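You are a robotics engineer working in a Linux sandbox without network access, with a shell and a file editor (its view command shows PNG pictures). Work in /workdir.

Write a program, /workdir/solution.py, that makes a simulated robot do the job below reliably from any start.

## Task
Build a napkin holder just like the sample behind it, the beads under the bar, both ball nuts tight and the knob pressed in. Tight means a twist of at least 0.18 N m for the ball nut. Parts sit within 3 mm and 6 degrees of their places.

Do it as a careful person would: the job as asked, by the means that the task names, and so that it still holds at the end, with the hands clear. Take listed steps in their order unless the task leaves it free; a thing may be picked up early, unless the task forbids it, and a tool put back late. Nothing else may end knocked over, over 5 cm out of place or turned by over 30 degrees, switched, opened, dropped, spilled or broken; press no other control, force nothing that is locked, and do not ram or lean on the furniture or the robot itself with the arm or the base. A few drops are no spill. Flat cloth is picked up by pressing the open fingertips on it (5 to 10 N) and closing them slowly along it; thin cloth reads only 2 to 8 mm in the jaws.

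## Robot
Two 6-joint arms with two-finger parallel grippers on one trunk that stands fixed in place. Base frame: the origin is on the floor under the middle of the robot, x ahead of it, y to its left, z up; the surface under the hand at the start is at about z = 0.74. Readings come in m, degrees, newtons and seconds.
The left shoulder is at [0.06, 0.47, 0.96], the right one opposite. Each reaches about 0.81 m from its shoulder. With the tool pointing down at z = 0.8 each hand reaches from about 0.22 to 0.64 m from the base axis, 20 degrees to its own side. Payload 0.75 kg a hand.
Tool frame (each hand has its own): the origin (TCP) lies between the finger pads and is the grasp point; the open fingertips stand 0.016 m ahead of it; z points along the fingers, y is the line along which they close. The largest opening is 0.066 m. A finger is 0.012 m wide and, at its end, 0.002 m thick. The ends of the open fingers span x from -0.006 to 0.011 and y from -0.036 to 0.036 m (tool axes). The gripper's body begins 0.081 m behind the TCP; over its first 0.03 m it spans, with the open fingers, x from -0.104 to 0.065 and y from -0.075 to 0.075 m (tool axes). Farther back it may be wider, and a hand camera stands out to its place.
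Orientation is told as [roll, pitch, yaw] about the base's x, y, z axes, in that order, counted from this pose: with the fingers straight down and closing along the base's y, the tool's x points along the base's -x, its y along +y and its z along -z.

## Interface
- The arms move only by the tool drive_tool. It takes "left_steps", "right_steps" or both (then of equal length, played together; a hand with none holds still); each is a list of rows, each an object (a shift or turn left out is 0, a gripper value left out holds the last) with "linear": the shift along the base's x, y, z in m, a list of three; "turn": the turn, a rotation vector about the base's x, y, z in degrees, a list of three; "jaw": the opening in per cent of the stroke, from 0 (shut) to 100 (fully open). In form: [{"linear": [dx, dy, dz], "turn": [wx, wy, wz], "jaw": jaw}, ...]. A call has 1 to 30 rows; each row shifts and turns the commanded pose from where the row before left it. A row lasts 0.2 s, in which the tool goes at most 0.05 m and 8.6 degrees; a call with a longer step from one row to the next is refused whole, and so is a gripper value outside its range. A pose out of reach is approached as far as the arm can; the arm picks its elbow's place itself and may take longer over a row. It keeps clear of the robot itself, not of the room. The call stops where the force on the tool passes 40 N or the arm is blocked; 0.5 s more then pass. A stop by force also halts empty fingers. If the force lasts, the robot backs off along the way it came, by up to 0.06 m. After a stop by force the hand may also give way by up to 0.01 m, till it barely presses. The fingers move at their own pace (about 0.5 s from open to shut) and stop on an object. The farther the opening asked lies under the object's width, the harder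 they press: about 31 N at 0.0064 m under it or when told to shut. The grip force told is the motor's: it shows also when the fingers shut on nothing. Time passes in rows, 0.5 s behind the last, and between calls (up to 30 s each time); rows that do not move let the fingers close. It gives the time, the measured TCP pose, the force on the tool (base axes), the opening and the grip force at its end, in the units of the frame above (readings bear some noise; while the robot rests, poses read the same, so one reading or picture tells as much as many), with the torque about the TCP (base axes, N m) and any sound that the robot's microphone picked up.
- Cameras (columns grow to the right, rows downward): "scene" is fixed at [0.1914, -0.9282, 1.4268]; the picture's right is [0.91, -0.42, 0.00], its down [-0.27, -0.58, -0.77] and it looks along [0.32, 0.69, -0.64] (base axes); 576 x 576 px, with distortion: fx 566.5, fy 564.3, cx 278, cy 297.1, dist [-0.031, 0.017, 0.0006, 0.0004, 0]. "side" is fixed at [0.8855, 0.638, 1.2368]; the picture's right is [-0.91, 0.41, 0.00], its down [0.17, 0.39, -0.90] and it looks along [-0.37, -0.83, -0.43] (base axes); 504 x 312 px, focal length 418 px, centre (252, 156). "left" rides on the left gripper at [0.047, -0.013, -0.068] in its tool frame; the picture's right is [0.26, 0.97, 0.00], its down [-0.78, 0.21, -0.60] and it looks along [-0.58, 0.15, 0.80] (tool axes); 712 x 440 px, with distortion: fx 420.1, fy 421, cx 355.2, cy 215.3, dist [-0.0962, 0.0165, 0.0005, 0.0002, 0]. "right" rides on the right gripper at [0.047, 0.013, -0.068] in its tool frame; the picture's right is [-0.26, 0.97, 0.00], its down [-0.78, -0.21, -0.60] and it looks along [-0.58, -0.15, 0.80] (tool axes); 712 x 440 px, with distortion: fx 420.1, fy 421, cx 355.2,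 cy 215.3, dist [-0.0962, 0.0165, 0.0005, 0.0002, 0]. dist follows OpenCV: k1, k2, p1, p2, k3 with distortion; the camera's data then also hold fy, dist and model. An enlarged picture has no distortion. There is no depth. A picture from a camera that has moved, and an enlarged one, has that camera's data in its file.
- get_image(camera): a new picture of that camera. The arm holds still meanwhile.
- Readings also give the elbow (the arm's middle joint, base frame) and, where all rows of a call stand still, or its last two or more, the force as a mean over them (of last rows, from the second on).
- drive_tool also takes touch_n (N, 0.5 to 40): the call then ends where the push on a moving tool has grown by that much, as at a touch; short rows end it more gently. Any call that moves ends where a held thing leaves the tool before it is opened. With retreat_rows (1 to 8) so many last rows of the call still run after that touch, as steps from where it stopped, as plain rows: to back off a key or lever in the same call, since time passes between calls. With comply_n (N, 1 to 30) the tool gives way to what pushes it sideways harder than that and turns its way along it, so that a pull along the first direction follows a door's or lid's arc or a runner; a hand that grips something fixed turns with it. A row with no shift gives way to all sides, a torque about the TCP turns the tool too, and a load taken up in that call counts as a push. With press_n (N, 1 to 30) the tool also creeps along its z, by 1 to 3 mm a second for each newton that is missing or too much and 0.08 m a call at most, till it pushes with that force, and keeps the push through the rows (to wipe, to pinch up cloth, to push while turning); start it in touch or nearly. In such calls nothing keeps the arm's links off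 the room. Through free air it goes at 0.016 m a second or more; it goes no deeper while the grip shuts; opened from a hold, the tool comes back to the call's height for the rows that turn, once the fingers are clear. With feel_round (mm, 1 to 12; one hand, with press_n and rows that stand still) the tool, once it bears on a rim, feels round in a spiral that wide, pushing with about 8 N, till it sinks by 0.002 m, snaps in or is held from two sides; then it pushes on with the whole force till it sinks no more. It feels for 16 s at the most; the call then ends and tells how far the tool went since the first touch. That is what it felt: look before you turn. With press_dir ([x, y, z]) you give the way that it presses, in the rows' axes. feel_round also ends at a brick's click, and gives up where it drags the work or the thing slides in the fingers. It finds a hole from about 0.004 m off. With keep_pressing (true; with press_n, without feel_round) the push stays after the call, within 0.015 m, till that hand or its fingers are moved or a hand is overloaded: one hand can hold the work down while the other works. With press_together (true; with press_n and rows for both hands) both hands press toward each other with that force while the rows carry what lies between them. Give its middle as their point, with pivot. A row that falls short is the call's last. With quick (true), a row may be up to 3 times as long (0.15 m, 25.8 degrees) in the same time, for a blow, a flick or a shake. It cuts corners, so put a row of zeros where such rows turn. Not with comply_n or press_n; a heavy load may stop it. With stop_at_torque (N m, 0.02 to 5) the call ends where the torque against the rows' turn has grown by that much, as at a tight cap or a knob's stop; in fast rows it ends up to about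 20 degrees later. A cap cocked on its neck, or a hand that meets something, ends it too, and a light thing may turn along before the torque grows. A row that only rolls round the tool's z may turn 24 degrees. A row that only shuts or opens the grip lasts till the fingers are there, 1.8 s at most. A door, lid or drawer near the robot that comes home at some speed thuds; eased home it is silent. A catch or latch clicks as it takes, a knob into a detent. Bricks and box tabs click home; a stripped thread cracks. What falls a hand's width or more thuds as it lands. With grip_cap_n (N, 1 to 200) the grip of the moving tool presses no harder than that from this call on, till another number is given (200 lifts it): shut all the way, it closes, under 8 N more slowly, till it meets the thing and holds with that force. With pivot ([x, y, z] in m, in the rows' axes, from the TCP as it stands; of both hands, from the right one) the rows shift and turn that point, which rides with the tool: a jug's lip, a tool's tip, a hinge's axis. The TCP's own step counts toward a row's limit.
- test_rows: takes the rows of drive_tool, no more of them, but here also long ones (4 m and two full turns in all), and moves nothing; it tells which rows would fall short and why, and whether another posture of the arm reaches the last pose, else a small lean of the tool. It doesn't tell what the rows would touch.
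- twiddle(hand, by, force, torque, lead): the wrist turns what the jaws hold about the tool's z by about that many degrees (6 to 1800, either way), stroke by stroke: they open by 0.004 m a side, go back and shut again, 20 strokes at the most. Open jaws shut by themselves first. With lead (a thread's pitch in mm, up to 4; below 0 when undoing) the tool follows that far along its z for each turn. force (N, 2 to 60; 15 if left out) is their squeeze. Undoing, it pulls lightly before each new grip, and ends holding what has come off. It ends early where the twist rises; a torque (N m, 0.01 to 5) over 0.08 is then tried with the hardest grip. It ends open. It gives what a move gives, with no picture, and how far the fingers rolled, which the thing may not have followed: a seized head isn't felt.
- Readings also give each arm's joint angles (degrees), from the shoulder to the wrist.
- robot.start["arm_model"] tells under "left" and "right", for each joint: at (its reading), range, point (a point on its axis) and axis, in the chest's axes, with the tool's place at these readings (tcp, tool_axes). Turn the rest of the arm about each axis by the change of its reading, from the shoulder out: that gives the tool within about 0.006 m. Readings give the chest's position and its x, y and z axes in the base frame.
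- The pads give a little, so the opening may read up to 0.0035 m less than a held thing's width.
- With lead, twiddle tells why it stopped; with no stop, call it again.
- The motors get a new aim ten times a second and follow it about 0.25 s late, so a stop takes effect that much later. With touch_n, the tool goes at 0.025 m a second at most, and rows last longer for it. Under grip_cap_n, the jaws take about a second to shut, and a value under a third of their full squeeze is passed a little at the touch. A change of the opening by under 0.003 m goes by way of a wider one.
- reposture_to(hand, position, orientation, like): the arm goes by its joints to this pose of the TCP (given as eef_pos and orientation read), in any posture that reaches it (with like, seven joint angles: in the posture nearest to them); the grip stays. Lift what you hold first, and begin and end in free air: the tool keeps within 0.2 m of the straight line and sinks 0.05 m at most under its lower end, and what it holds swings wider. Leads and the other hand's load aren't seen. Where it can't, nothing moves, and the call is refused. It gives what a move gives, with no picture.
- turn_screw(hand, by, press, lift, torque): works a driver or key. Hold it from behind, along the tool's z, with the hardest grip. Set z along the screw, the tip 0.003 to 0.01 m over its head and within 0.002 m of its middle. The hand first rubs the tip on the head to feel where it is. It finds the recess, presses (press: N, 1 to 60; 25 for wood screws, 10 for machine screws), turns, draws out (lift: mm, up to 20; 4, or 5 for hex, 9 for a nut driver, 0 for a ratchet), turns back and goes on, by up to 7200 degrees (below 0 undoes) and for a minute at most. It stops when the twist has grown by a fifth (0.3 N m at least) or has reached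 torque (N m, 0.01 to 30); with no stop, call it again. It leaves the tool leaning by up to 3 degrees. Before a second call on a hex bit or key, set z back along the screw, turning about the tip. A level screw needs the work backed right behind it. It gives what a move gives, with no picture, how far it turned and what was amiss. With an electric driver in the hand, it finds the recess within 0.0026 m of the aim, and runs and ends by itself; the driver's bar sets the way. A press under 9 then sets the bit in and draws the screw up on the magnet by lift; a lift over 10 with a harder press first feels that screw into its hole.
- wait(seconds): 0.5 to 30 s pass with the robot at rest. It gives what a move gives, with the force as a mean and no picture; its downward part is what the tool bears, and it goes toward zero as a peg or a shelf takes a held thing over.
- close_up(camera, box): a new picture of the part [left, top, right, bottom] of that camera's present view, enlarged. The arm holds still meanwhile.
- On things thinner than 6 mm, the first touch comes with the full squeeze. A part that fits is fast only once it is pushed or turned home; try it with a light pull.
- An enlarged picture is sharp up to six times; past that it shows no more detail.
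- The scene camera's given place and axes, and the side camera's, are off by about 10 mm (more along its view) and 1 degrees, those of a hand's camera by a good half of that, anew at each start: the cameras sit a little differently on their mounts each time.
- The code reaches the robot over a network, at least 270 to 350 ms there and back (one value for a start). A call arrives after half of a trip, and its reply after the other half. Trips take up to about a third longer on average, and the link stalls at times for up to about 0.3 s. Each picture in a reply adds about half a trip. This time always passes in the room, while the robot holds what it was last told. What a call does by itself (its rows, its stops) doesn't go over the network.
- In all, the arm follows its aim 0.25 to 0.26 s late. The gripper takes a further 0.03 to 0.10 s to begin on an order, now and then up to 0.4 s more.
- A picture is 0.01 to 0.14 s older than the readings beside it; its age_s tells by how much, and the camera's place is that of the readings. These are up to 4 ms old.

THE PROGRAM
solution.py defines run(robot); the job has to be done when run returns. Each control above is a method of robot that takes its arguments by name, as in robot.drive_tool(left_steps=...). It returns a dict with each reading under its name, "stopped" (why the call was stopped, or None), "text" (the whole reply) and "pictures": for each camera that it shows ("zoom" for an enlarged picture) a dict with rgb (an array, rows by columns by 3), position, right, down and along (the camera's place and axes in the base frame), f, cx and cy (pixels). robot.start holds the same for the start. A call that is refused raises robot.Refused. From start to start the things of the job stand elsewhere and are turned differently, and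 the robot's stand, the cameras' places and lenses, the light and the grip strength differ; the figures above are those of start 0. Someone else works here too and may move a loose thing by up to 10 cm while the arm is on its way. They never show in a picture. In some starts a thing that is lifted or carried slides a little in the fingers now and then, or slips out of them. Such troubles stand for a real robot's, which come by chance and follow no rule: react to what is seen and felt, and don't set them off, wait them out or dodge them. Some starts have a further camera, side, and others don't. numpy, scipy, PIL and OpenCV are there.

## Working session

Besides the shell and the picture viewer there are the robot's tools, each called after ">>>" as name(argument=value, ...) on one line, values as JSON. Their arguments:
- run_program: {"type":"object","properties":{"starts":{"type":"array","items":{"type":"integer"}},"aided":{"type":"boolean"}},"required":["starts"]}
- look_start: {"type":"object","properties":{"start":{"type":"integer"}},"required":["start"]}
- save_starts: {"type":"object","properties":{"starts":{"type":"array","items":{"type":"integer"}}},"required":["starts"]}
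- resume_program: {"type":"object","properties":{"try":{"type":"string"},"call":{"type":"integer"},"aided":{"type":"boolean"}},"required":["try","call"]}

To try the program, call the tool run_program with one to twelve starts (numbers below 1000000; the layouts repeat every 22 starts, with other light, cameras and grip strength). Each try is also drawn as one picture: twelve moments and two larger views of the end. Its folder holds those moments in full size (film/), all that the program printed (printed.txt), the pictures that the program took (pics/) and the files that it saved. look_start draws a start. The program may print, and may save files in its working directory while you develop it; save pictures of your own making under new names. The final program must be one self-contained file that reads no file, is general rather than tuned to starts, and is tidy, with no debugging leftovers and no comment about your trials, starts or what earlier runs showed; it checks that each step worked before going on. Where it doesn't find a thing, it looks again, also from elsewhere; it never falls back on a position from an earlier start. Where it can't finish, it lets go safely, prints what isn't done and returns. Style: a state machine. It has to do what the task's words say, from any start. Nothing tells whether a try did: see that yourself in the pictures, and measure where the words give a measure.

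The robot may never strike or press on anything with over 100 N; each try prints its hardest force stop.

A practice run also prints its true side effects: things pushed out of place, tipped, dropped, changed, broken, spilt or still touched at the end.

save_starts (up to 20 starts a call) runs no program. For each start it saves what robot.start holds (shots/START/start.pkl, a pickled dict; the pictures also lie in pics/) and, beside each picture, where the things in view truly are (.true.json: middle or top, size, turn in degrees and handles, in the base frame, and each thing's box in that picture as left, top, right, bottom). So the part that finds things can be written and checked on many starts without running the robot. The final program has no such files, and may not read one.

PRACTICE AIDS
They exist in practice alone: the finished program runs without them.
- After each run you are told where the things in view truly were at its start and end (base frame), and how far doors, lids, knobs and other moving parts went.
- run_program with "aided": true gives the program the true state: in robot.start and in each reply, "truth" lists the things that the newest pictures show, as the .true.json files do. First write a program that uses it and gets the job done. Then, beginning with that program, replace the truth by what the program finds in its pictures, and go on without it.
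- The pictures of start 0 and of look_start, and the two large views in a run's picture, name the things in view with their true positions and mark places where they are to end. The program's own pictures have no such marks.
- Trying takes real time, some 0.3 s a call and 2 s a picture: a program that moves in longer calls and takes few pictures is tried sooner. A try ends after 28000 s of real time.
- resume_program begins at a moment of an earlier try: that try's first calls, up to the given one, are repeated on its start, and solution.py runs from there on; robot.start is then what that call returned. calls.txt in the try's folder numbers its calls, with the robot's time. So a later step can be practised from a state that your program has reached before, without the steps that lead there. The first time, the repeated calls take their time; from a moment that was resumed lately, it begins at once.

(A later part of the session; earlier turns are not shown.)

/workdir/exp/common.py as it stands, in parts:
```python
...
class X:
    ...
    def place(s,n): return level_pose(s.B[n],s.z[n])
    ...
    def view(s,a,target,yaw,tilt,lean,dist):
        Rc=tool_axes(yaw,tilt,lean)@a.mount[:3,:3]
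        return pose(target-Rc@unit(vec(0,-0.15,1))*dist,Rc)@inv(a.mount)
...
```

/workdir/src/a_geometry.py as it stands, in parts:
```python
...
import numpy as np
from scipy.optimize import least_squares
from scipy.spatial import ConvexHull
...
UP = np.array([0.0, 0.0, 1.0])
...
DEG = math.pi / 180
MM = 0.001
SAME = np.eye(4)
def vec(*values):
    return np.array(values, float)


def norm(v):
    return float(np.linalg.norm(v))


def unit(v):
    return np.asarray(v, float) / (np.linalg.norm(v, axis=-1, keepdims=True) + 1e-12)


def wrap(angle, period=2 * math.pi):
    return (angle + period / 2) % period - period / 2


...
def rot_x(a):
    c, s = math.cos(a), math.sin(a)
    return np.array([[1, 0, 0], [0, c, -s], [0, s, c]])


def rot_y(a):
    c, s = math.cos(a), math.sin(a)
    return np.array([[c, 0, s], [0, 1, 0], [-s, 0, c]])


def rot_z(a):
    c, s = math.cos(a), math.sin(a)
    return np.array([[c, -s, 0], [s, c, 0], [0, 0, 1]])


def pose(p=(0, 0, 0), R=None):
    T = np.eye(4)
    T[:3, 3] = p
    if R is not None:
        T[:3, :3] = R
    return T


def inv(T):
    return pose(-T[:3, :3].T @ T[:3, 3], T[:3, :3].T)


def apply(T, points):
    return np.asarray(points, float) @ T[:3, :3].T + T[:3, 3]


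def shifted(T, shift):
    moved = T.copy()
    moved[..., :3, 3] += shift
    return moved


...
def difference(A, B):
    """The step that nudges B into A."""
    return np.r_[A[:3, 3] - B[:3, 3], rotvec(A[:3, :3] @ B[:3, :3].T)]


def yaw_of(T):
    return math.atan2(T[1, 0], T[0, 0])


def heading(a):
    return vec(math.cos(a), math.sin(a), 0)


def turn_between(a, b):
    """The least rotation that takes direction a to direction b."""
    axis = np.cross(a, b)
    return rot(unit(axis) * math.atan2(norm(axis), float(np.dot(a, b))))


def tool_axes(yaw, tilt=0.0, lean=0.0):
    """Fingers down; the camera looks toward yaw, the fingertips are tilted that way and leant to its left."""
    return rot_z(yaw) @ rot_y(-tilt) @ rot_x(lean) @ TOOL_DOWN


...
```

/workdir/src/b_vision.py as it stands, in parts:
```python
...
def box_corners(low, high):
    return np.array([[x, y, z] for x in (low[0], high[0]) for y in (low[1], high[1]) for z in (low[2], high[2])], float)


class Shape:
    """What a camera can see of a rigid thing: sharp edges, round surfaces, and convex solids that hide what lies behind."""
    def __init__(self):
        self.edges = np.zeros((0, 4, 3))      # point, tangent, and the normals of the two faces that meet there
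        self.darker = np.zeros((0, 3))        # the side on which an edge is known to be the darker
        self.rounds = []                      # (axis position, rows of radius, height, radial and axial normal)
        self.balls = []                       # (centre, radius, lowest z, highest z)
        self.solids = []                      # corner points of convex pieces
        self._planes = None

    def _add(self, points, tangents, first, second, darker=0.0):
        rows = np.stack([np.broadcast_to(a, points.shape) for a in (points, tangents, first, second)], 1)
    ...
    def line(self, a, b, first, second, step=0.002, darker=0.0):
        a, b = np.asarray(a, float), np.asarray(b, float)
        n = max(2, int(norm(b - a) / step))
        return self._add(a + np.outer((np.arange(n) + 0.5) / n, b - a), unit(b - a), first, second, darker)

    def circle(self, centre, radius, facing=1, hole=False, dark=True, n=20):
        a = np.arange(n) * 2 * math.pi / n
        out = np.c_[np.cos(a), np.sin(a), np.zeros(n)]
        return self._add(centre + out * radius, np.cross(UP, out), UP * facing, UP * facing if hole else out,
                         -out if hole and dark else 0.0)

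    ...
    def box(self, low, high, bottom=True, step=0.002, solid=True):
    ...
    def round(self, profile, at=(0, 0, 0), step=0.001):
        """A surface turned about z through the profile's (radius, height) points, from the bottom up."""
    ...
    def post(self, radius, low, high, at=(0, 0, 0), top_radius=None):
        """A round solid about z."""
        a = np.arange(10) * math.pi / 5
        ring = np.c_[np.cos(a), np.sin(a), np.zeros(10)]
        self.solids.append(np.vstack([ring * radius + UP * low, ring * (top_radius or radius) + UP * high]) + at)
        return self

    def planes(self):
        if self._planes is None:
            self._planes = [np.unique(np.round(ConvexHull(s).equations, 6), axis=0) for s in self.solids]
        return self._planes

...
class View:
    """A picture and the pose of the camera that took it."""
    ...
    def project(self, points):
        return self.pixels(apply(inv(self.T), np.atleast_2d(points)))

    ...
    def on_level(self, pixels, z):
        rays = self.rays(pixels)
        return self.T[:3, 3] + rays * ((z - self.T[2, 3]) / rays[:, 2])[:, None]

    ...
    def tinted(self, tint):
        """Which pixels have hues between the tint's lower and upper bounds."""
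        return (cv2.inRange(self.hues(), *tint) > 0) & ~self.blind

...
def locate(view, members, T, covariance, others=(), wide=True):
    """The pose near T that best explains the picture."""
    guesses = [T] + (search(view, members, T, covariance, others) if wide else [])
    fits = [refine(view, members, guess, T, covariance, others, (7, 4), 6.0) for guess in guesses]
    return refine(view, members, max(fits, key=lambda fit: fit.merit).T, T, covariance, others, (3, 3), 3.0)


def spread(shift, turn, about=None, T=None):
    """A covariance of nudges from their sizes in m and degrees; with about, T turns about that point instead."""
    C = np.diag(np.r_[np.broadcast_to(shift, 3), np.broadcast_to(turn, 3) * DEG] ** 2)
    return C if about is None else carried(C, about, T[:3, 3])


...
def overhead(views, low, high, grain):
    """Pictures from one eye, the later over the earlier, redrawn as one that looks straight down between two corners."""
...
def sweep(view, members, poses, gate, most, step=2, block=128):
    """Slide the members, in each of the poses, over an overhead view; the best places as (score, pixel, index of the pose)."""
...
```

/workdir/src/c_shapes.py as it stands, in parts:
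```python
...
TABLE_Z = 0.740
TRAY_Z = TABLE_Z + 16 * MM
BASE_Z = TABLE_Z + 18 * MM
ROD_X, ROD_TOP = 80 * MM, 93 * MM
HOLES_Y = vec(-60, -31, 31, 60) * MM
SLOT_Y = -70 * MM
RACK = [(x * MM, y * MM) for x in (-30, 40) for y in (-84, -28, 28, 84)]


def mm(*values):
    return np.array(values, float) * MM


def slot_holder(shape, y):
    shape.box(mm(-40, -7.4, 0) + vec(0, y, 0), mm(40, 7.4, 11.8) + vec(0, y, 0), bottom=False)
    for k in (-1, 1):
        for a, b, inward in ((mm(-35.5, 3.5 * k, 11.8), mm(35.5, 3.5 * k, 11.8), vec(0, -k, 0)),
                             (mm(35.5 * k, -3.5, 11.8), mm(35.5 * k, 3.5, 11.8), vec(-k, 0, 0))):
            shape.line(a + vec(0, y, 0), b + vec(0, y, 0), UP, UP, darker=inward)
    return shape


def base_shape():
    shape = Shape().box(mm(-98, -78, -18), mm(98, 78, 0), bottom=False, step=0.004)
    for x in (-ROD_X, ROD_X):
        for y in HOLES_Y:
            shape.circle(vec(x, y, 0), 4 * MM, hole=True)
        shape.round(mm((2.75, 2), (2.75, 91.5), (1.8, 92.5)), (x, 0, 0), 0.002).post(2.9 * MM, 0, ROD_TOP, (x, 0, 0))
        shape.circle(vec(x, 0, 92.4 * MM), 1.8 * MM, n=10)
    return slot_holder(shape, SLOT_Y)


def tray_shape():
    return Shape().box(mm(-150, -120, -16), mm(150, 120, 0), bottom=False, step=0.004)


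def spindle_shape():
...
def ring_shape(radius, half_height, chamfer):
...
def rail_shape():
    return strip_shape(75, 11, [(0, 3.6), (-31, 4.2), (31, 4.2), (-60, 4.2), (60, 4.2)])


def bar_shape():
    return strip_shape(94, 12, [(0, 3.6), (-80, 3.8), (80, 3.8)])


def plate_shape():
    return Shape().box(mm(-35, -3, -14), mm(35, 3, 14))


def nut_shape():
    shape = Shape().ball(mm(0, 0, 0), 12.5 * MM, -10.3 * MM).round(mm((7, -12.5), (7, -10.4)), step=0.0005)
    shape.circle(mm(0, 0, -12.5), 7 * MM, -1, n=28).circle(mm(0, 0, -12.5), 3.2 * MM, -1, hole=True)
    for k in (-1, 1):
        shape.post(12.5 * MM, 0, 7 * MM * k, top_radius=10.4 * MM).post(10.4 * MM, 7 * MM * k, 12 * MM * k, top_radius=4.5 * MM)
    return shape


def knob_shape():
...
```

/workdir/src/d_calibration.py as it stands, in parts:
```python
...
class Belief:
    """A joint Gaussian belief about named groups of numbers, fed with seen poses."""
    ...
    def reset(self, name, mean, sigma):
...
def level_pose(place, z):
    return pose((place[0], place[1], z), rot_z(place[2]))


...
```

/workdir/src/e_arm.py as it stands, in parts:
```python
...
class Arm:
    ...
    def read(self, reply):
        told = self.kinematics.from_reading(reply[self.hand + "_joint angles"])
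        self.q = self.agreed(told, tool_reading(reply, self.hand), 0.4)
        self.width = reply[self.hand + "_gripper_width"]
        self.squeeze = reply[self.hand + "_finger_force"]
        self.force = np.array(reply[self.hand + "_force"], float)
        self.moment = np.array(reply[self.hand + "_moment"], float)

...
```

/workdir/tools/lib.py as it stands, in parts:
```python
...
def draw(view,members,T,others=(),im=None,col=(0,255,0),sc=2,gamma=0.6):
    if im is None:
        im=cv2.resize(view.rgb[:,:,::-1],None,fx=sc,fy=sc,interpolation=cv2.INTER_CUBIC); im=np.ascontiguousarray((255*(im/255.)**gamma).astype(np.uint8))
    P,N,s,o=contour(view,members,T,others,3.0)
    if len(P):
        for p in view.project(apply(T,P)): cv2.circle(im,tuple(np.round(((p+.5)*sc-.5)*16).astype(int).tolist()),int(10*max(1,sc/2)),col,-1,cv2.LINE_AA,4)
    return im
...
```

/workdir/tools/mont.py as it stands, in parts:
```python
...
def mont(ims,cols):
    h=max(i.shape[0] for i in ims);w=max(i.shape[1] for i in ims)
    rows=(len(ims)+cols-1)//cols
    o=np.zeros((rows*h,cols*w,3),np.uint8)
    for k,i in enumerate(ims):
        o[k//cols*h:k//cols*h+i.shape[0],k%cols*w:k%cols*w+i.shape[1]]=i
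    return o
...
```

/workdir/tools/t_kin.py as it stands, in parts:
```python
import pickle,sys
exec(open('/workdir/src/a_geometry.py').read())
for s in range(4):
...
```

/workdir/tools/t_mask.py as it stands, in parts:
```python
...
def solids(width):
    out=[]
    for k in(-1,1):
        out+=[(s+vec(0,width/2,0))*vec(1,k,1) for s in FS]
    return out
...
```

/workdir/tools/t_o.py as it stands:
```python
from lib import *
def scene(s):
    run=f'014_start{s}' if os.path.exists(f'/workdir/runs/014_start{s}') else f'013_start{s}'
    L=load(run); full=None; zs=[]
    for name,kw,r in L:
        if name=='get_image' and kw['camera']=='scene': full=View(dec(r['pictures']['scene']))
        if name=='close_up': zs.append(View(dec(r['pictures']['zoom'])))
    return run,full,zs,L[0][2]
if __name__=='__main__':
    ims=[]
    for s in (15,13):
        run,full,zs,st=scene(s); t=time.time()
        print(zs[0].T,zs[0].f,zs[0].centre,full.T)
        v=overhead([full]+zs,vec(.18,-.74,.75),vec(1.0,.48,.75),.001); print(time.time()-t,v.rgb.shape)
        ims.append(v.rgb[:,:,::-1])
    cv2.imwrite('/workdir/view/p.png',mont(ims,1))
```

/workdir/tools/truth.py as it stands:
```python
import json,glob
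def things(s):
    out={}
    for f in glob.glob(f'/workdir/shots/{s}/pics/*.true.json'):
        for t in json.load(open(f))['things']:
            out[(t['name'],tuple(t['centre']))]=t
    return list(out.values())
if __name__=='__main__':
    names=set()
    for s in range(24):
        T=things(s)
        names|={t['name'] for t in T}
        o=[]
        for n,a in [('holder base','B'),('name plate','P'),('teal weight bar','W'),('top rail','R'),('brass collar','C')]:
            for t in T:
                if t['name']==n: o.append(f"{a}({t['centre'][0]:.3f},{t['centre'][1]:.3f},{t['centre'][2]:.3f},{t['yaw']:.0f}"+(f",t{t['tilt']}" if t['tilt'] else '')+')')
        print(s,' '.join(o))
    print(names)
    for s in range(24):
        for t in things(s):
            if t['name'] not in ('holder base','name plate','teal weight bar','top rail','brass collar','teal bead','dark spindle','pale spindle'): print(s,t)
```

View /workdir/view/p.png

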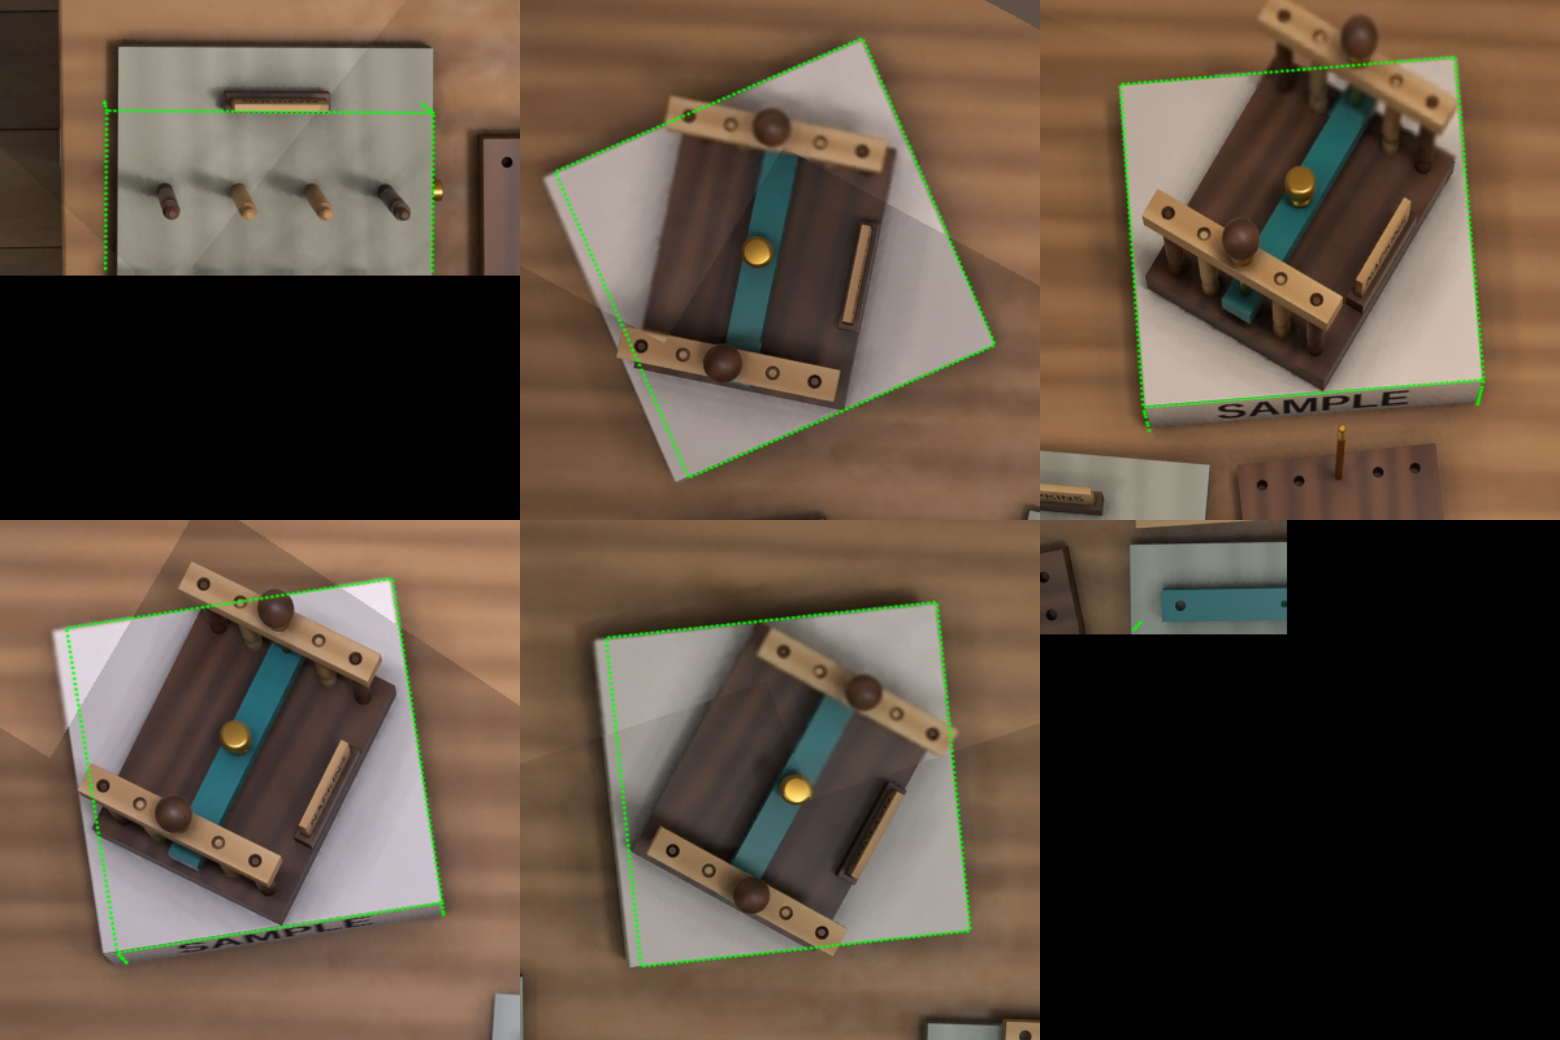

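```bash
cd /workdir; python3 - <<'E'
p='src/c_shapes.py'; s=open(p).read()
s=s.replace('''RACK = [(x * MM, y * MM) for x in (-30, 40) for y in (-84, -28, 28, 84)]
''','''PLINTH_Z = TABLE_Z + 40 * MM
''')
s=s.replace('''def slot_holder(shape, y):
    shape.box(mm(-40, -7.4, 0) + vec(0, y, 0), mm(40, 7.4, 11.8) + vec(0, y, 0), bottom=False)
    for k in (-1, 1):
        for a, b, inward in ((mm(-35.5, 3.5 * k, 11.8), mm(35.5, 3.5 * k, 11.8), vec(0, -k, 0)),
                             (mm(35.5 * k, -3.5, 11.8), mm(35.5 * k, 3.5, 11.8), vec(-k, 0, 0))):
            shape.line(a + vec(0, y, 0), b + vec(0, y, 0), UP, UP, darker=inward)
    return shape
''','''def slot_shape():
    shape = Shape().box(mm(-40, -7.4, 0), mm(40, 7.4, 11.8), bottom=False)
    for k in (-1, 1):
        shape.line(mm(-35.5, 3.5 * k, 11.8), mm(35.5, 3.5 * k, 11.8), UP, UP, darker=vec(0, -k, 0))
        shape.line(mm(35.5 * k, -3.5, 11.8), mm(35.5 * k, 3.5, 11.8), UP, UP, darker=vec(-k, 0, 0))
    return shape
''')
s=s.replace('''    return slot_holder(shape, SLOT_Y)


def tray_shape():
    return Shape().box(mm(-150, -120, -16), mm(150, 120, 0), bottom=False, step=0.004)
''','''    return shape


def block_shape(half_x, half_y, height):
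    return Shape().box(mm(-half_x, -half_y, -height), mm(half_x, half_y, 0), bottom=False, step=0.004)


def peg_shape():
    return Shape().post(2.5 * MM, 0, 10 * MM)
''')
s=s.replace('''shape = Shape().box(mm(-98, -78, -18), mm(98, 78, 0), bottom=False, step=0.004)''','shape = block_shape(98, 78, 18)')
open(p,'w').write(s)
E
cat > src/f_kit.py <<'E'


# ---------------------------------------------------------------- kinds of parts

TEAL = (-2.5, -3.0, -0.6), (1.5, -0.22, 0.4)        # bounds on the hues of View.hues
BRASS = (-1.8, 0.05, 0.52), (1.5, 0.8, 3.0)
PALE = (-0.7, 0.08, 0.1), (1.2, 0.42, 0.58)
DARK = (-3.0, 0.06, -0.1), (-0.2, 0.55, 0.4)
WALNUT = (-1.5, 0.1, -0.1), (0.05, 0.5, 0.3)
GREY_GREEN = (-0.4, -0.16, -0.15), (1.0, 0.1, 0.24)

TIP = mm(3.1, 0, 16)                                # the middle of the fingertips' ends, in the tool's axes
ON_SIDE = rot_x(math.pi / 2)
HALF_TURNS = [np.eye(3), rot_z(math.pi), rot_x(math.pi), rot_y(math.pi)]


def turns(step, over=360):
    return [rot_z(a * DEG) for a in range(0, over, step)]


class Grasp:
    """A way to pinch a part: the tool's pose in the part's axes as it holds it, and as it comes to take it."""

    def __init__(self, width, floor, tilt, along=0, cost=0.0, fitting=True, frame=np.eye(3), skew=(0, 0)):
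        """The fingers close along the frame's y on that width, tilted along its x, their lowest corner at the height floor.

        A fitting grasp is one with which the part can be put in its place. By skew, a yaw and a lean, the tool may differ
        from the part's own directions; the part then comes round as the fingers shut."""
        t = tilt * DEG
        tip = mm(along + 3.5 * math.sin(t), 0, floor + 5 * abs(math.sin(t)))
        held = pose(tip, tool_axes(0, t)) @ pose(-TIP)
        middle = pose(mm(along, 0, floor + 4))
        skewed = middle @ pose(R=rot_z(skew[0] * DEG) @ rot_x(skew[1] * DEG)) @ inv(middle) @ held
        self.width, self.fitting, self.skewed = width * MM, fitting, any(skew)
        self.gap = (4 + 0.1 * abs(skew[0]) + 0.08 * abs(skew[1])) * MM
        self.held, self.taking = pose(R=frame) @ held, pose(R=frame) @ shifted(skewed, mm(0, 0, 0.1 * abs(skew[1])))
        self.cost = cost + ((tilt - 6) / 35) ** 2 + abs(skew[0]) / 10 + abs(skew[1]) / 5


class Kind:
    """What is known of a sort of part: its looks, the turns that leave it the same, how it can lie and be held."""

    def __init__(self, name, shape, tint, alike, rests, grasps, bottom, stands=True):
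        self.name, self.shape, self.tint, self.grasps, self.stands = name, shape, tint, grasps, stands
        self.alike = np.array([pose(R=R) for R in alike])
        self.rests = [pose(mm(0, 0, height), R) for R, height in rests]
        self.bottom = mm(0, 0, bottom)
        corners = np.vstack(shape.solids)
        self.low, self.high = corners.min(0), corners.max(0)
        self.length = float((self.high - self.low).max())
        self.round = len(alike) > 4
        steps = [np.linspace(a, b, math.ceil((b - a) / 0.014) + 1) for a, b in zip(self.low, self.high)]
        self.bulk = np.array(list(itertools.product(*steps)))

    def resting(self, rests):
        """These rests, turned about the vertical in steps so fine that one of them matches."""
        step = 3 if self.length > 0.1 else 6 if self.length > 0.05 else 15
        poses = []
        for rest in rests:
            over = step if self.round and abs(rest[2, 2]) > 0.99 else 360 if len(self.alike) == 24 else 180
            poses += [pose(R=R) @ rest for R in turns(step, over)]
        return poses


def ring_kind(name, tint, radius, half_height, chamfer, floor):
    grasps = [Grasp(2 * radius, floor + raised, tilt, cost=0.5 * raised)
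              for tilt in (-45, -30, -15, 0, 8, 16, 24, 32, 45, 60) for raised in (0, 1.5)]
    grasps += [Grasp(2 * radius, floor + raised, tilt, fitting=False) for tilt in (-90, -75, 75, 90) for raised in (0, 2)]
    grasps += [Grasp(2 * half_height, -2, tilt, along, 1.0, False, ON_SIDE) for tilt in (0, 20) for along in (-3, 0, 3)]
    return Kind(name, ring_shape(radius, half_height, chamfer), tint, [R @ F for R in turns(15) for F in HALF_TURNS[::2]],
                [(np.eye(3), half_height), (ON_SIDE, radius)], grasps, -half_height)


def strip_kind(name, tint, shape, half_width, places):
    skews = [(0, 0)] + [(yaw * k, lean * j) for yaw, lean in ((12, 0), (24, 0), (0, 8), (0, 15), (15, 8), (24, 15))
                        for k in (-1, 1)[:1 + bool(yaw)] for j in (-1, 1)[:1 + bool(lean)]]
    grasps = [Grasp(2 * half_width, -4.5, tilt, along, (along / 25) ** 2 * 0.5, abs(along) <= 22, skew=skew)
              for tilt in (-15, 0, 10, 20, 30, 38) for along in places for skew in (skews if tilt > 10 else skews[:1])]
    grasps += [Grasp(2 * half_width, -1.5, tilt, along, 1.5 + (along / 25) ** 2 * 0.5, abs(along) <= 22)
               for tilt in (0, 15) for along in places]
    grasps += [Grasp(12, 2, tilt, along, (along / 25) ** 2 * 0.5, False, ON_SIDE) for tilt in (0, 15, 30) for along in places]
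    return Kind(name, shape, tint, HALF_TURNS, [(np.eye(3), 6), (ON_SIDE, half_width)], grasps, -6)


def spindle_kind(name, tint):
    grasps = [Grasp(8, 31.2, tilt, cost=0.0 if -9 < tilt < 19 else 2.0) for tilt in (-55, -40, -8, 0, 6, 12, 18, 28, 40, 55)]
    return Kind(name, spindle_shape(), tint, [R @ F for R in turns(15) for F in HALF_TURNS[::2]], [(ON_SIDE, 6.5)],
                grasps, -40.5, stands=False)


BEAD = ring_kind("bead", TEAL, 9.5, 6, 3, -4.5)
COLLAR = ring_kind("collar", BRASS, 8, 4, 0.7, -2.8)
BAR = strip_kind("bar", TEAL, bar_shape(), 12, (-84, -55, -22, 0, 22, 55, 84))
RAIL = strip_kind("rail", PALE, rail_shape(), 11, (-68, -45, -18, 0, 18, 45, 68))
DARK_SPINDLE = spindle_kind("dark spindle", DARK)
PALE_SPINDLE = spindle_kind("pale spindle", PALE)
PLATE = Kind("name plate", plate_shape(), PALE, HALF_TURNS[:2], [(np.eye(3), 14), (ON_SIDE, 3)],
             [Grasp(6, 2, tilt, along, (along / 20) ** 2 * 0.5, skew=(0, lean)) for tilt in (-15, 0, 10, 20, 30, 40, 50)
              for along in (-28, -14, 0, 14, 28) for lean in (0, -6, 6, -11, 11, -16, 16)], -14)
NUT = Kind("ball nut", nut_shape(), DARK, turns(15), [(np.eye(3), 12.5)],
           [Grasp(25, -7, 0, along=-2.0)] + [Grasp(25, -7, tilt, fitting=False) for tilt in (-15, 12, 24, 35)], -12.5)
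KNOB = Kind("knob", knob_shape(), BRASS, turns(15), [(np.eye(3), 0), (rot_x(100 * DEG), 7.5), (rot_x(math.pi), 23)],
            [Grasp(22, 12, tilt) for tilt in (-50, -35, -15, 0, 8, 16, 24, 35, 50)], -8, stands=False)
SPINDLES = (DARK_SPINDLE, PALE_SPINDLE)


# ---------------------------------------------------------------- the holder


class Seat:
    """A place for a part in a fixture. Going down, the part first meets something at the first of the heights entries."""

    def __init__(self, kind, local, entries, push):
        self.kind, self.local, self.entries, self.push = kind, local, mm(*entries), push
        self.fixture, self.part, self.done, self.failures = None, None, False, 0

    @property
    def T(self):
        return self.fixture.T @ self.local


def holder_seats(spindle_kinds):
    """The holder's seats in the order of work; the spindles' kinds are listed hole by hole."""
    def on_rods(kind, height, entries, push, R=None):
        return [Seat(kind, pose((x, 0, height * MM), R), entries, push) for x in (-ROD_X, ROD_X)]
    holes = [(x, y, 30 * MM) for x in (-ROD_X, ROD_X) for y in HOLES_Y]
    return [on_rods(BEAD, 6, [93], 0),
            [Seat(BAR, pose(mm(0, 0, 18)), [81], 0)],
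            [Seat(kind, pose(hole), [10.5], 26) for kind, hole in zip(spindle_kinds, holes)],
            [Seat(PLATE, pose((0, SLOT_Y, 17.8 * MM)), [8], 20)],
            on_rods(RAIL, 66, [33, 10.5], 30, rot_z(math.pi / 2)),
            on_rods(COLLAR, 76, [21], 0),
            on_rods(NUT, 92.5, [13], 0),
            [Seat(KNOB, pose(mm(0, 0, 24)), [8], 28)]]


def rack_seats():
    sockets = [Seat(PALE_SPINDLE, pose(mm(x, y, 30)), [10.5], 0) for x in (-30, 40) for y in (-84, -28, 28, 84)]
    return sockets + [Seat(PLATE, pose(mm(110, 0, 17.8), rot_z(math.pi / 2)), [8], 0)]


SLOT = slot_shape()
BASE_MEMBERS = [(base_shape(), SAME), (SLOT, pose((0, SLOT_Y, 0)))]
TRAY_MEMBERS = [(block_shape(150, 120, 16), SAME)]
RACK_MEMBERS = TRAY_MEMBERS + [(SLOT, pose(mm(110, 0, 0), rot_z(math.pi / 2)))] + [
    (peg_shape(), pose(mm(-105, y, 0))) for y in (-84, -28, 28, 84)]
ON_PLINTH = pose(mm(0, 0, 18), rot_z(-35 * DEG))
SAMPLE_MEMBERS = [(block_shape(123, 128, 40), SAME)] + [(shape, ON_PLINTH @ M) for shape, M in BASE_MEMBERS + [
    (seat.kind.shape, seat.local) for group in holder_seats(SPINDLES * 4) for seat in group]]
E
cat > src/g_world.py <<'E'


# ---------------------------------------------------------------- what stands on the table

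AREA = vec(0.12, -0.86, TABLE_Z), vec(1.12, 0.62, TRAY_Z)


class Fixture:
    """A thing that stands flat on the table; its place is part of the belief. Its origin is the middle of its top."""

    def __init__(self, name, belief, members, level, tint, loose):
        self.name, self.belief, self.members, self.level, self.tint, self.loose = name, belief, members, level, tint, loose

    @property
    def T(self):
        return level_pose(self.belief[self.name], self.level)

    @property
    def corners(self):
        return apply(self.T, self.members[0][0].solids[0][[1, 3, 7, 5]])


class Part:
    """A part that lies loose, sits in a seat, or is held; unseen, it has no pose."""

    def __init__(self, kind):
        self.kind, self.members = kind, [(kind.shape, SAME)]
        self.local, self.seat, self.arm = None, None, None
        self.failures = 0

    def move(self, T, seat=None, arm=None):
        if self.seat:
            self.seat.part, self.seat.done = None, False
        if self.arm:
            self.arm.held = None
        self.seat, self.arm = seat, arm
        self.local = inv(seat.fixture.T) @ T if seat else inv(arm.T) @ T if arm else T
        if seat:
            seat.part = self
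        if arm:
            arm.held = self

    @property
    def T(self):
        return self.seat.fixture.T @ self.local if self.seat else self.arm.T @ self.local if self.arm else self.local

    @property
    def done(self):
        return bool(self.seat and self.seat.done)


class Relief:
    """The height of things over the table, in mm on a grid of 1 mm."""

    def __init__(self, things):
        self.heights = {0: np.zeros(np.round((AREA[1] - AREA[0])[:2] / MM).astype(int), np.uint8)}
        for thing in things:
            for shape, M in thing.members:
                self.add(shape, thing.T @ M)

    def add(self, shape, T):
        grid = self.heights[0]
        for corners, planes in zip(shape.solids, shape.planes()):
            cells = (apply(T, corners) - AREA[0])[:, :2] / MM
            low, high = np.clip([np.floor(cells.min(0)), np.ceil(cells.max(0))], 0, grid.shape).astype(int)
            x, y = (AREA[0][i] + (np.arange(low[i], high[i]) + 0.5) * MM - T[i, 3] for i in (0, 1))
            top, bottom = np.full((len(x), len(y)), 1.0), np.full((len(x), len(y)), -1.0)
            for (nx, ny, nz), offset in zip(planes[:, :3] @ T[:3, :3].T, planes[:, 3]):
                z = -(nx * x[:, None] + ny * y[None, :] + offset) / (nz if abs(nz) > 1e-6 else 1e-6)
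                top, bottom = (top, np.maximum(bottom, z)) if nz < -1e-6 else (np.minimum(top, z), bottom)
            height = np.where(top > bottom, np.clip(np.round((top + T[2, 3] - TABLE_Z) / MM), 0, 255), 0)
            window = grid[low[0]:high[0], low[1]:high[1]]
            np.maximum(window, height.astype(np.uint8), out=window)

    def grown(self, margin):
        if margin not in self.heights:
            step = min(margin, 2 - margin % 2)
            kernel = cv2.getStructuringElement(cv2.MORPH_RECT if margin % 8 in (1, 6) else cv2.MORPH_ELLIPSE, (2 * step + 1,) * 2)
            self.heights[margin] = cv2.dilate(self.grown(margin - step), kernel)
        return self.heights[margin]

    def top(self, points, margin=0):
        """The highest level within margin mm of each point."""
        grid = self.grown(margin)
        x, y = (np.clip(((points[..., i] - AREA[0][i]) * 1000).astype(np.int32), 0, grid.shape[i] - 1) for i in (0, 1))
        return TABLE_Z + grid[x, y] * MM

    def room(self, points, margin):
        """How far the lowest of each set of points is above what stands within margin mm of it."""
        return (points[..., 2] - self.top(points, margin)).min(-1)

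    def lay(self, kind, T):
        """The pose in which a part comes to rest if lowered from T; a long one may lean on an edge."""
        corners = box_corners(kind.low, kind.high)
        under = (corners @ T[2, :3]).min()
        if kind.length < 0.05:
            ring = np.array([T[:3, 3] + 5 * MM * heading(a) for a in range(7)])
            return shifted(T, UP * (np.median(self.top(ring)) + min(kind.rests, key=lambda rest: norm(rest[2, :3] - T[2, :3]))[2, 3] - T[2, 3]))
        steps = [np.linspace(a + 0.0005, b - 0.0005, math.ceil((b - a) / 0.003)) for a, b in zip(kind.low, kind.high)]
        axis = np.abs(T[2, :3]).argmax()
        steps[axis] = [under * np.sign(T[2, axis])]
        sole, laid = np.array(list(itertools.product(*steps))), T
        for _ in range(2):
            points = apply(laid, sole)
            plane = linprog((0, 0, 1), -np.c_[points[:, :2] - points[:, :2].mean(0), np.ones(len(points))], -self.top(points),
                            bounds=[(-1, 1), (-1, 1), (0, 2)]).x
            normal = unit(vec(-plane[0], -plane[1], 1))
            laid = pose((T[0, 3], T[1, 3], plane[2] - under * normal[2]), turn_between(UP, normal) @ T[:3, :3])
        return laid


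class World:
    """The fixtures, the parts and their seats."""

    def __init__(self, belief):
        self.base = Fixture("base", belief, BASE_MEMBERS, BASE_Z, WALNUT, vec(0.4 * MM, 0.4 * MM, 0.2 * DEG))
        still = vec(0.1 * MM, 0.1 * MM, 0.03 * DEG)
        self.rack = Fixture("rack", belief, RACK_MEMBERS, TRAY_Z, GREY_GREEN, still)
        self.tray = Fixture("tray", belief, TRAY_MEMBERS, TRAY_Z, GREY_GREEN, still)
        self.sample = Fixture("sample", belief, SAMPLE_MEMBERS, PLINTH_Z, TEAL, still)
        self.fixtures = [self.base, self.rack, self.tray, self.sample]
        self.stores = rack_seats()
        for seat in self.stores:
            seat.fixture = self.rack
        self.stages, self.parts = [], []

    def lay_out(self, spindle_kinds):
        self.stages = holder_seats(spindle_kinds)
        for seat in self.seats:
            seat.fixture = self.base
        self.parts = [Part(seat.kind) for seat in self.seats]

    @property
    def seats(self):
        return [seat for stage in self.stages for seat in stage]

    def things(self, *without):
        """All that stands on the table at a known place."""
        return [thing for thing in self.fixtures + [part for part in self.parts if part.local is not None and not part.arm]
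                if thing not in without]

    def screens(self, view, T, size, *without):
        """The shapes that may hide, from the view, some of what is within size of T."""
        eye = view.T[:3, 3]
        sight, distance = unit(T[:3, 3] - eye), norm(T[:3, 3] - eye)
        found = []
        for thing in self.things(*without) + [part for part in self.parts if part.arm and part not in without]:
            for shape, M in thing.members:
                M = thing.T @ M
                offset = M[:3, 3] - eye
                if norm(np.cross(offset, sight)) < shape.radius() + size * min(1.0, (offset @ sight + shape.radius()) / distance):
                    found.append((shape, M, 0.0015 if isinstance(thing, Part) else -0.001))
        return found

    def on_table(self, points, inset):
        """Which points lie that far within the outline of the fixtures, where there surely is table."""
        planes = ConvexHull(np.vstack([fixture.corners for fixture in self.fixtures])[:, :2]).equations
        return (points[..., :2] @ planes[:, :2].T + planes[:, 2]).max(-1) < -inset
E
python3 - <<'E'
p='/workdir/src/b_vision.py'; s=open(p).read()
s=s.replace('''        self._planes = None

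    def _add''','''        self._planes = self._radius = None

    def _add''')
s=s.replace('''    def planes(self):''','''    def radius(self):
        if self._radius is None:
            self._radius = np.linalg.norm(np.vstack(self.solids or [np.zeros(3)]), axis=1).max()
        return self._radius

    def planes(self):''')
open(p,'w').write(s)
p='/workdir/src/a_geometry.py'; s=open(p).read()
s=s.replace('import least_squares','import linprog'); open(p,'w').write(s)
E
cat > src/h_finding.py <<'E'


# ---------------------------------------------------------------- finding things in pictures

JITTER = [mm(0, 0, 0), mm(4, 0, 0), mm(-4, 0, 0), mm(0, 4, 0), mm(0, -4, 0)]


def share(view, tint, size):
    """For each pixel, how much of the square of that many pixels around it has the tint."""
    return cv2.blur(view.tinted(tint).astype(np.float32), (size, size))


def colouring(view, shape, T, tint):
    """How much of what the shape covers at T has the tint."""
    covered = view.covered(shape.solids, T) & ~view.blind
    return float(view.tinted(tint)[covered].mean()) if covered.any() else 0.0


def spot_fixture(views, fixture, members, low, high, taken=()):
    """The fits of a fixture between two corners, the best first; none lies on one of the fixtures taken."""
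    coarse = overhead(views, low - 0.15 * (1 - UP), high + 0.15 * (1 - UP), 0.003)
    sample = fixture.name == "sample"
    gate = share(coarse, fixture.tint, 5 if sample else 35) > (0.15 if sample else 0.45)
    if sample:
        gate = cv2.dilate(gate.astype(np.uint8), np.ones((25, 25), np.uint8)) > 0
    for other in taken:
        gate &= ~coarse.covered(other.members[0][0].solids, other.T)
    poses = [pose((0, 0, fixture.level), R) for R in turns(4, 180)]
    fits = []
    for _, pixel, index in sweep(coarse, members, poses, gate, 6):
        T = pose(coarse.on_level(pixel, fixture.level)[0], poses[index][:3, :3])
        if all(norm((T - fit.T)[:2, 3]) > 0.02 for fit in fits):
            fine = overhead(views, T[:3, 3] - mm(230, 230, 0), T[:3, 3] + mm(230, 230, 0), 0.0015)
            both = [locate(fine, members, T @ pose(R=R), spread((0.005, 0.005, 0.004), (0.7, 0.7, 2)), wide=False)
                    for R in HALF_TURNS[:2]]
            fits.append(max(both, key=lambda fit: fit.merit))
    return sorted((fit for fit in fits if fit.support > 0.5), key=lambda fit: -fit.merit)


def identify(view, world, relief, part, pixel, turned):
    """The best fit of a loose part whose middle is seen near the pixel, turned about as the pose turned tells."""
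    kind, guesses = part.kind, []
    for level, shift in itertools.product((TABLE_Z, TRAY_Z), JITTER):
        T = relief.lay(kind, pose(view.on_level(pixel, level + turned[2, 3])[0] + shift, turned[:3, :3]))
        T = pose(view.on_level(pixel, T[2, 3])[0], T[:3, :3])
        if all(abs(T[2, 3] - other[2, 3]) > 0.003 or norm(difference(T, other)[3:]) > 5 * DEG for other in guesses):
            guesses.append(T)
    fits = []
    for T in guesses:
        tilt = 0.3 if max(np.abs(T[2, :3])) > 0.9999 else 4
        doubt = spread((0.003, 0.003, 0.001), (tilt, tilt, 2 if kind.length > 0.05 else 8))
        fits.append(locate(view, part.members, T, doubt, world.screens(view, T, kind.length / 2, part), kind.length > 0.1))
    return max(fits, key=lambda fit: fit.support + 0.1 * math.log(fit.count + 1) - 0.01 * fit.cost)


def spot_part(view, world, part, rests, near=None, within=0.0):
    """The fits of a loose part in an overhead view, the best first, away from all other parts that are known."""
    kind = part.kind
    gate = share(view, kind.tint, 9) > 0.3
    if near is not None:
        zone = np.zeros(gate.shape, np.uint8)
        centre, rim = view.project([near, near + vec(within, 0, 0)])
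        gate &= cv2.circle(zone, tuple(centre.round().astype(int).tolist()), int(norm(rim - centre)), 1, -1) > 0
    for thing in world.things(part, world.base, world.rack, world.tray):
        for shape, M in thing.members:
            gate &= ~view.covered(shape.solids, thing.T @ M)
    poses = kind.resting(rests)
    relief, fits = Relief(world.things(part)), []
    for _, pixel, index in sweep(view, part.members, [shifted(T, UP * (TABLE_Z + 0.008)) for T in poses], gate, 5):
        fit = identify(view, world, relief, part, pixel, poses[index])
        fit.colour = colouring(view, kind.shape, fit.T, kind.tint)
        fits.append(fit)
    return sorted(fits, key=lambda fit: -fit.support - 0.3 * fit.colour)
E
cd tools; cat > t_fix.py <<'E'
from lib import *
from t_o import scene
from truth import things
import pickle
def fixtures(views,show=False):
    B=Belief(); W=World(B); taken=[]; out=[]
    for fx,mem in ((W.sample,SAMPLE_MEMBERS),(W.rack,RACK_MEMBERS+[(s.kind.shape,s.local) for s in W.stores]),(W.tray,TRAY_MEMBERS),(W.base,BASE_MEMBERS)):
        t=time.time(); fits=spot_fixture(views,fx,mem,vec(.25,-.6,.75),vec(.95,.4,.75),taken)
        out.append(fx.name+' '+' '.join('%.2f/%d'%(f.support,f.merit) for f in fits[:3])+' %.1fs'%(time.time()-t))
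        f=fits[0]; B.reset(fx.name,vec(*f.T[:2,3],yaw_of(f.T)),vec(1,1,1)); taken.append(fx); fx.fit=f
    print(' | '.join(out)); return W
if __name__=='__main__':
    ims=[]
    for s in map(int,sys.argv[1:]):
        run,full,zs,st=scene(s); print(s,end=' '); W=fixtures([full]+zs)
        v=overhead([full]+zs,vec(.18,-.74,.75),vec(1.0,.48,.75),.0024); im=None
        for fx in W.fixtures: im=draw(v,fx.members,fx.fit.T,im=im,sc=1,gamma=1)
        b=[t for t in things(s) if t['name']=='holder base'][0]; print('   base err',(W.base.T[:2,3]-b['centre'][:2])*1e3,wrap(yaw_of(W.base.T)-b['yaw']*DEG)/DEG)
        ims.append(im)
    cv2.imwrite('/workdir/view/p.png',mont(ims,3))
E
python3 t_fix.py 0 1 2 3 4 5 12 15 20
```

```text
0 Traceback (most recent call last):
  File "/workdir/tools/t_fix.py", line 15, in <module>
    run,full,zs,st=scene(s); print(s,end=' '); W=fixtures([full]+zs)
                                                 ~~~~~~~~^^^^^^^^^^^
  File "/workdir/tools/t_fix.py", line 10, in fixtures
    f=fits[0]; B.reset(fx.name,vec(*f.T[:2,3],yaw_of(f.T)),vec(1,1,1)); taken.append(fx); fx.fit=f
      ~~~~^^^
IndexError: list index out of range
```

View /workdir/view/p.png

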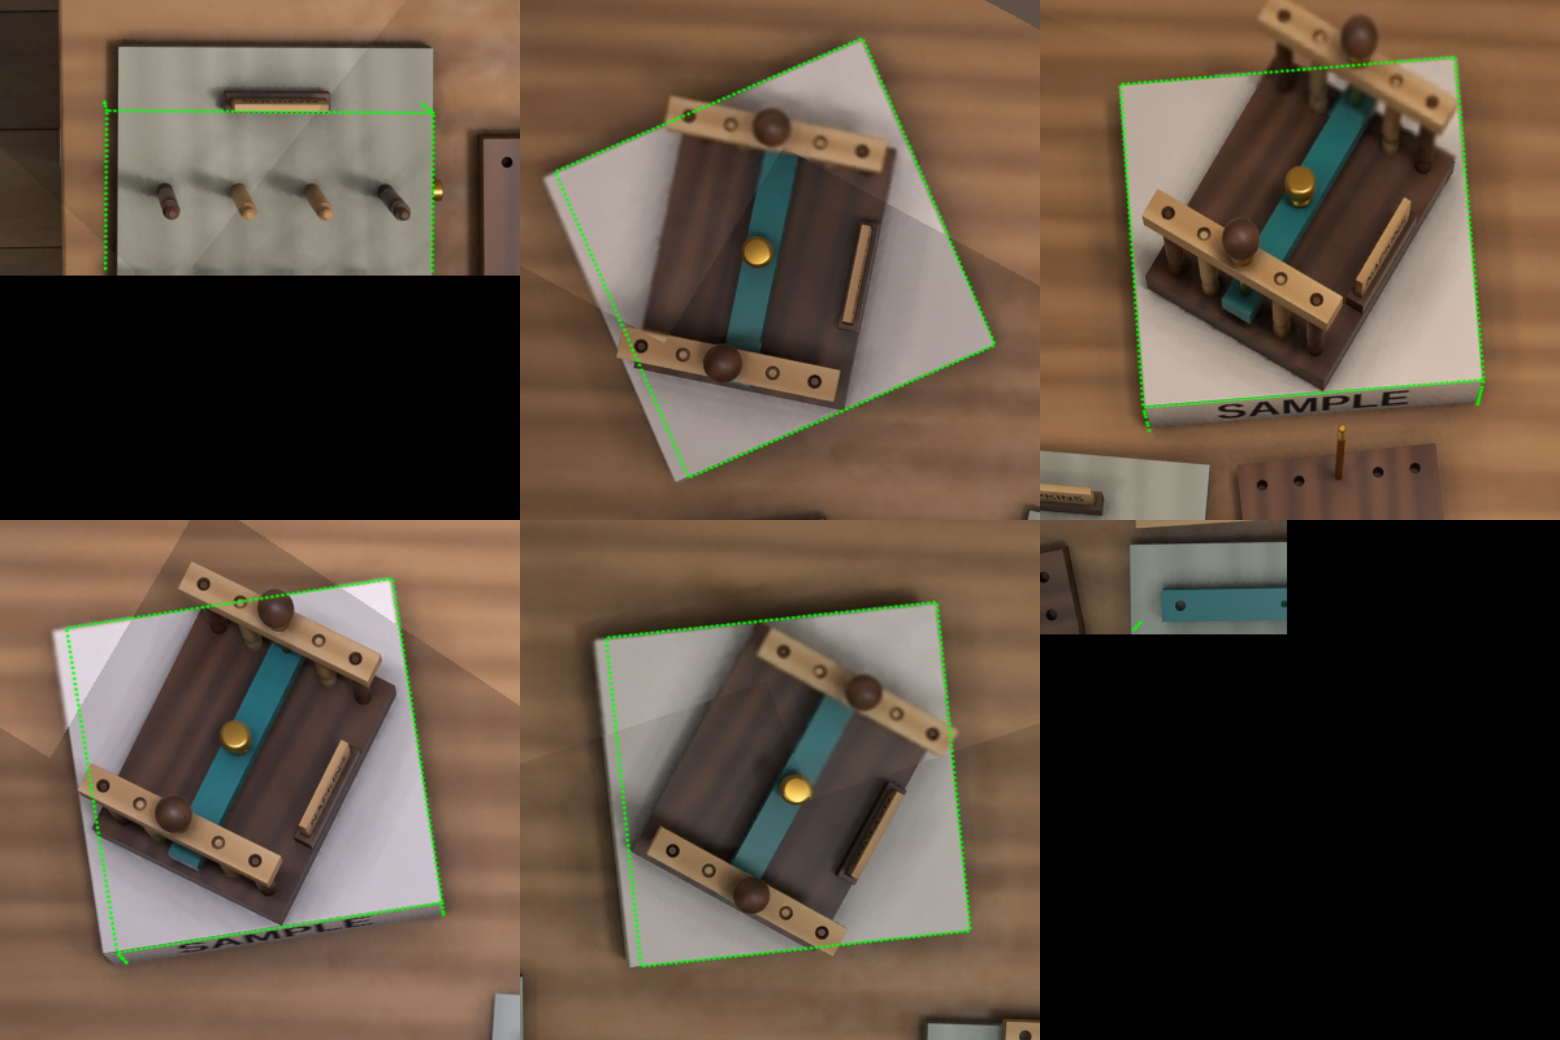

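```bash
cd /workdir/tools; sed -i 's/        f=fits\[0\]; B.reset/        if not fits: print("NONE",out); return None\n        f=fits[0]; B.reset/; s/W=fixtures(\[full\]+zs)$/W=fixtures([full]+zs)\n        if W is None: continue/' t_fix.py; python3 t_fix.py 1 2 3 4 5 8 12 15 20
```

```text
1 sample 0.81/432 2.5s | rack 0.85/381 1.6s | tray 1.00/156 0.71/86 0.67/72 0.3s | base 0.89/191 0.5s
   base err [0.846 0.73 ] 0.7304914398338566
2 sample 0.59/245 2.3s | rack 0.84/369 1.6s | tray 0.98/150 0.72/89 0.60/55 0.3s | base 0.80/174 0.5s
   base err [-1.18   1.068] -0.6253350809057422
3 sample 0.87/480 2.0s | rack 0.86/319 0.50/97 1.5s | tray 0.97/153 0.69/82 0.62/70 0.5s | base 0.89/199 0.7s
   base err [ 8.155 -6.571] 0.5073483161393656
4 sample 0.75/431 2.3s | rack 0.84/326 1.6s | tray 0.94/142 0.64/66 0.59/54 0.3s | base 0.75/141 0.5s
   base err [ 0.125 26.319] 0.1436858527329
5 sample 0.83/495 2.4s | rack 0.84/297 1.7s | tray 0.99/150 0.58/52 0.57/50 0.4s | base 0.71/122 0.6s
   base err [4.597 7.82 ] 1.6204320200603224
8 sample 0.81/425 1.9s | rack 0.86/361 0.52/119 1.1s | tray 1.00/155 0.70/83 0.77/81 0.3s | base 0.90/198 0.5s
   base err [ 12.964 -16.325] -0.24860138157900716
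12 sample 0.80/375 1.9s | rack 0.86/342 1.4s | tray 0.94/141 0.66/73 0.51/29 0.5s | base 0.88/193 0.7s
   base err [-31.809  16.175] -0.7349676716380139
15 sample 0.90/422 2.6s | rack 0.86/312 0.53/105 0.51/99 1.9s | tray 0.92/139 0.77/89 0.66/73 0.5s | base 0.91/200 0.6s
   base err [18.037  2.448] 0.1171510143112742
20 sample 0.83/437 2.5s | rack 0.86/350 0.51/105 1.8s | tray 0.97/148 0.63/66 0.55/47 0.5s | base 0.90/202 0.7s
   base err [ 30.787 -15.873] -1.521405958852395
```

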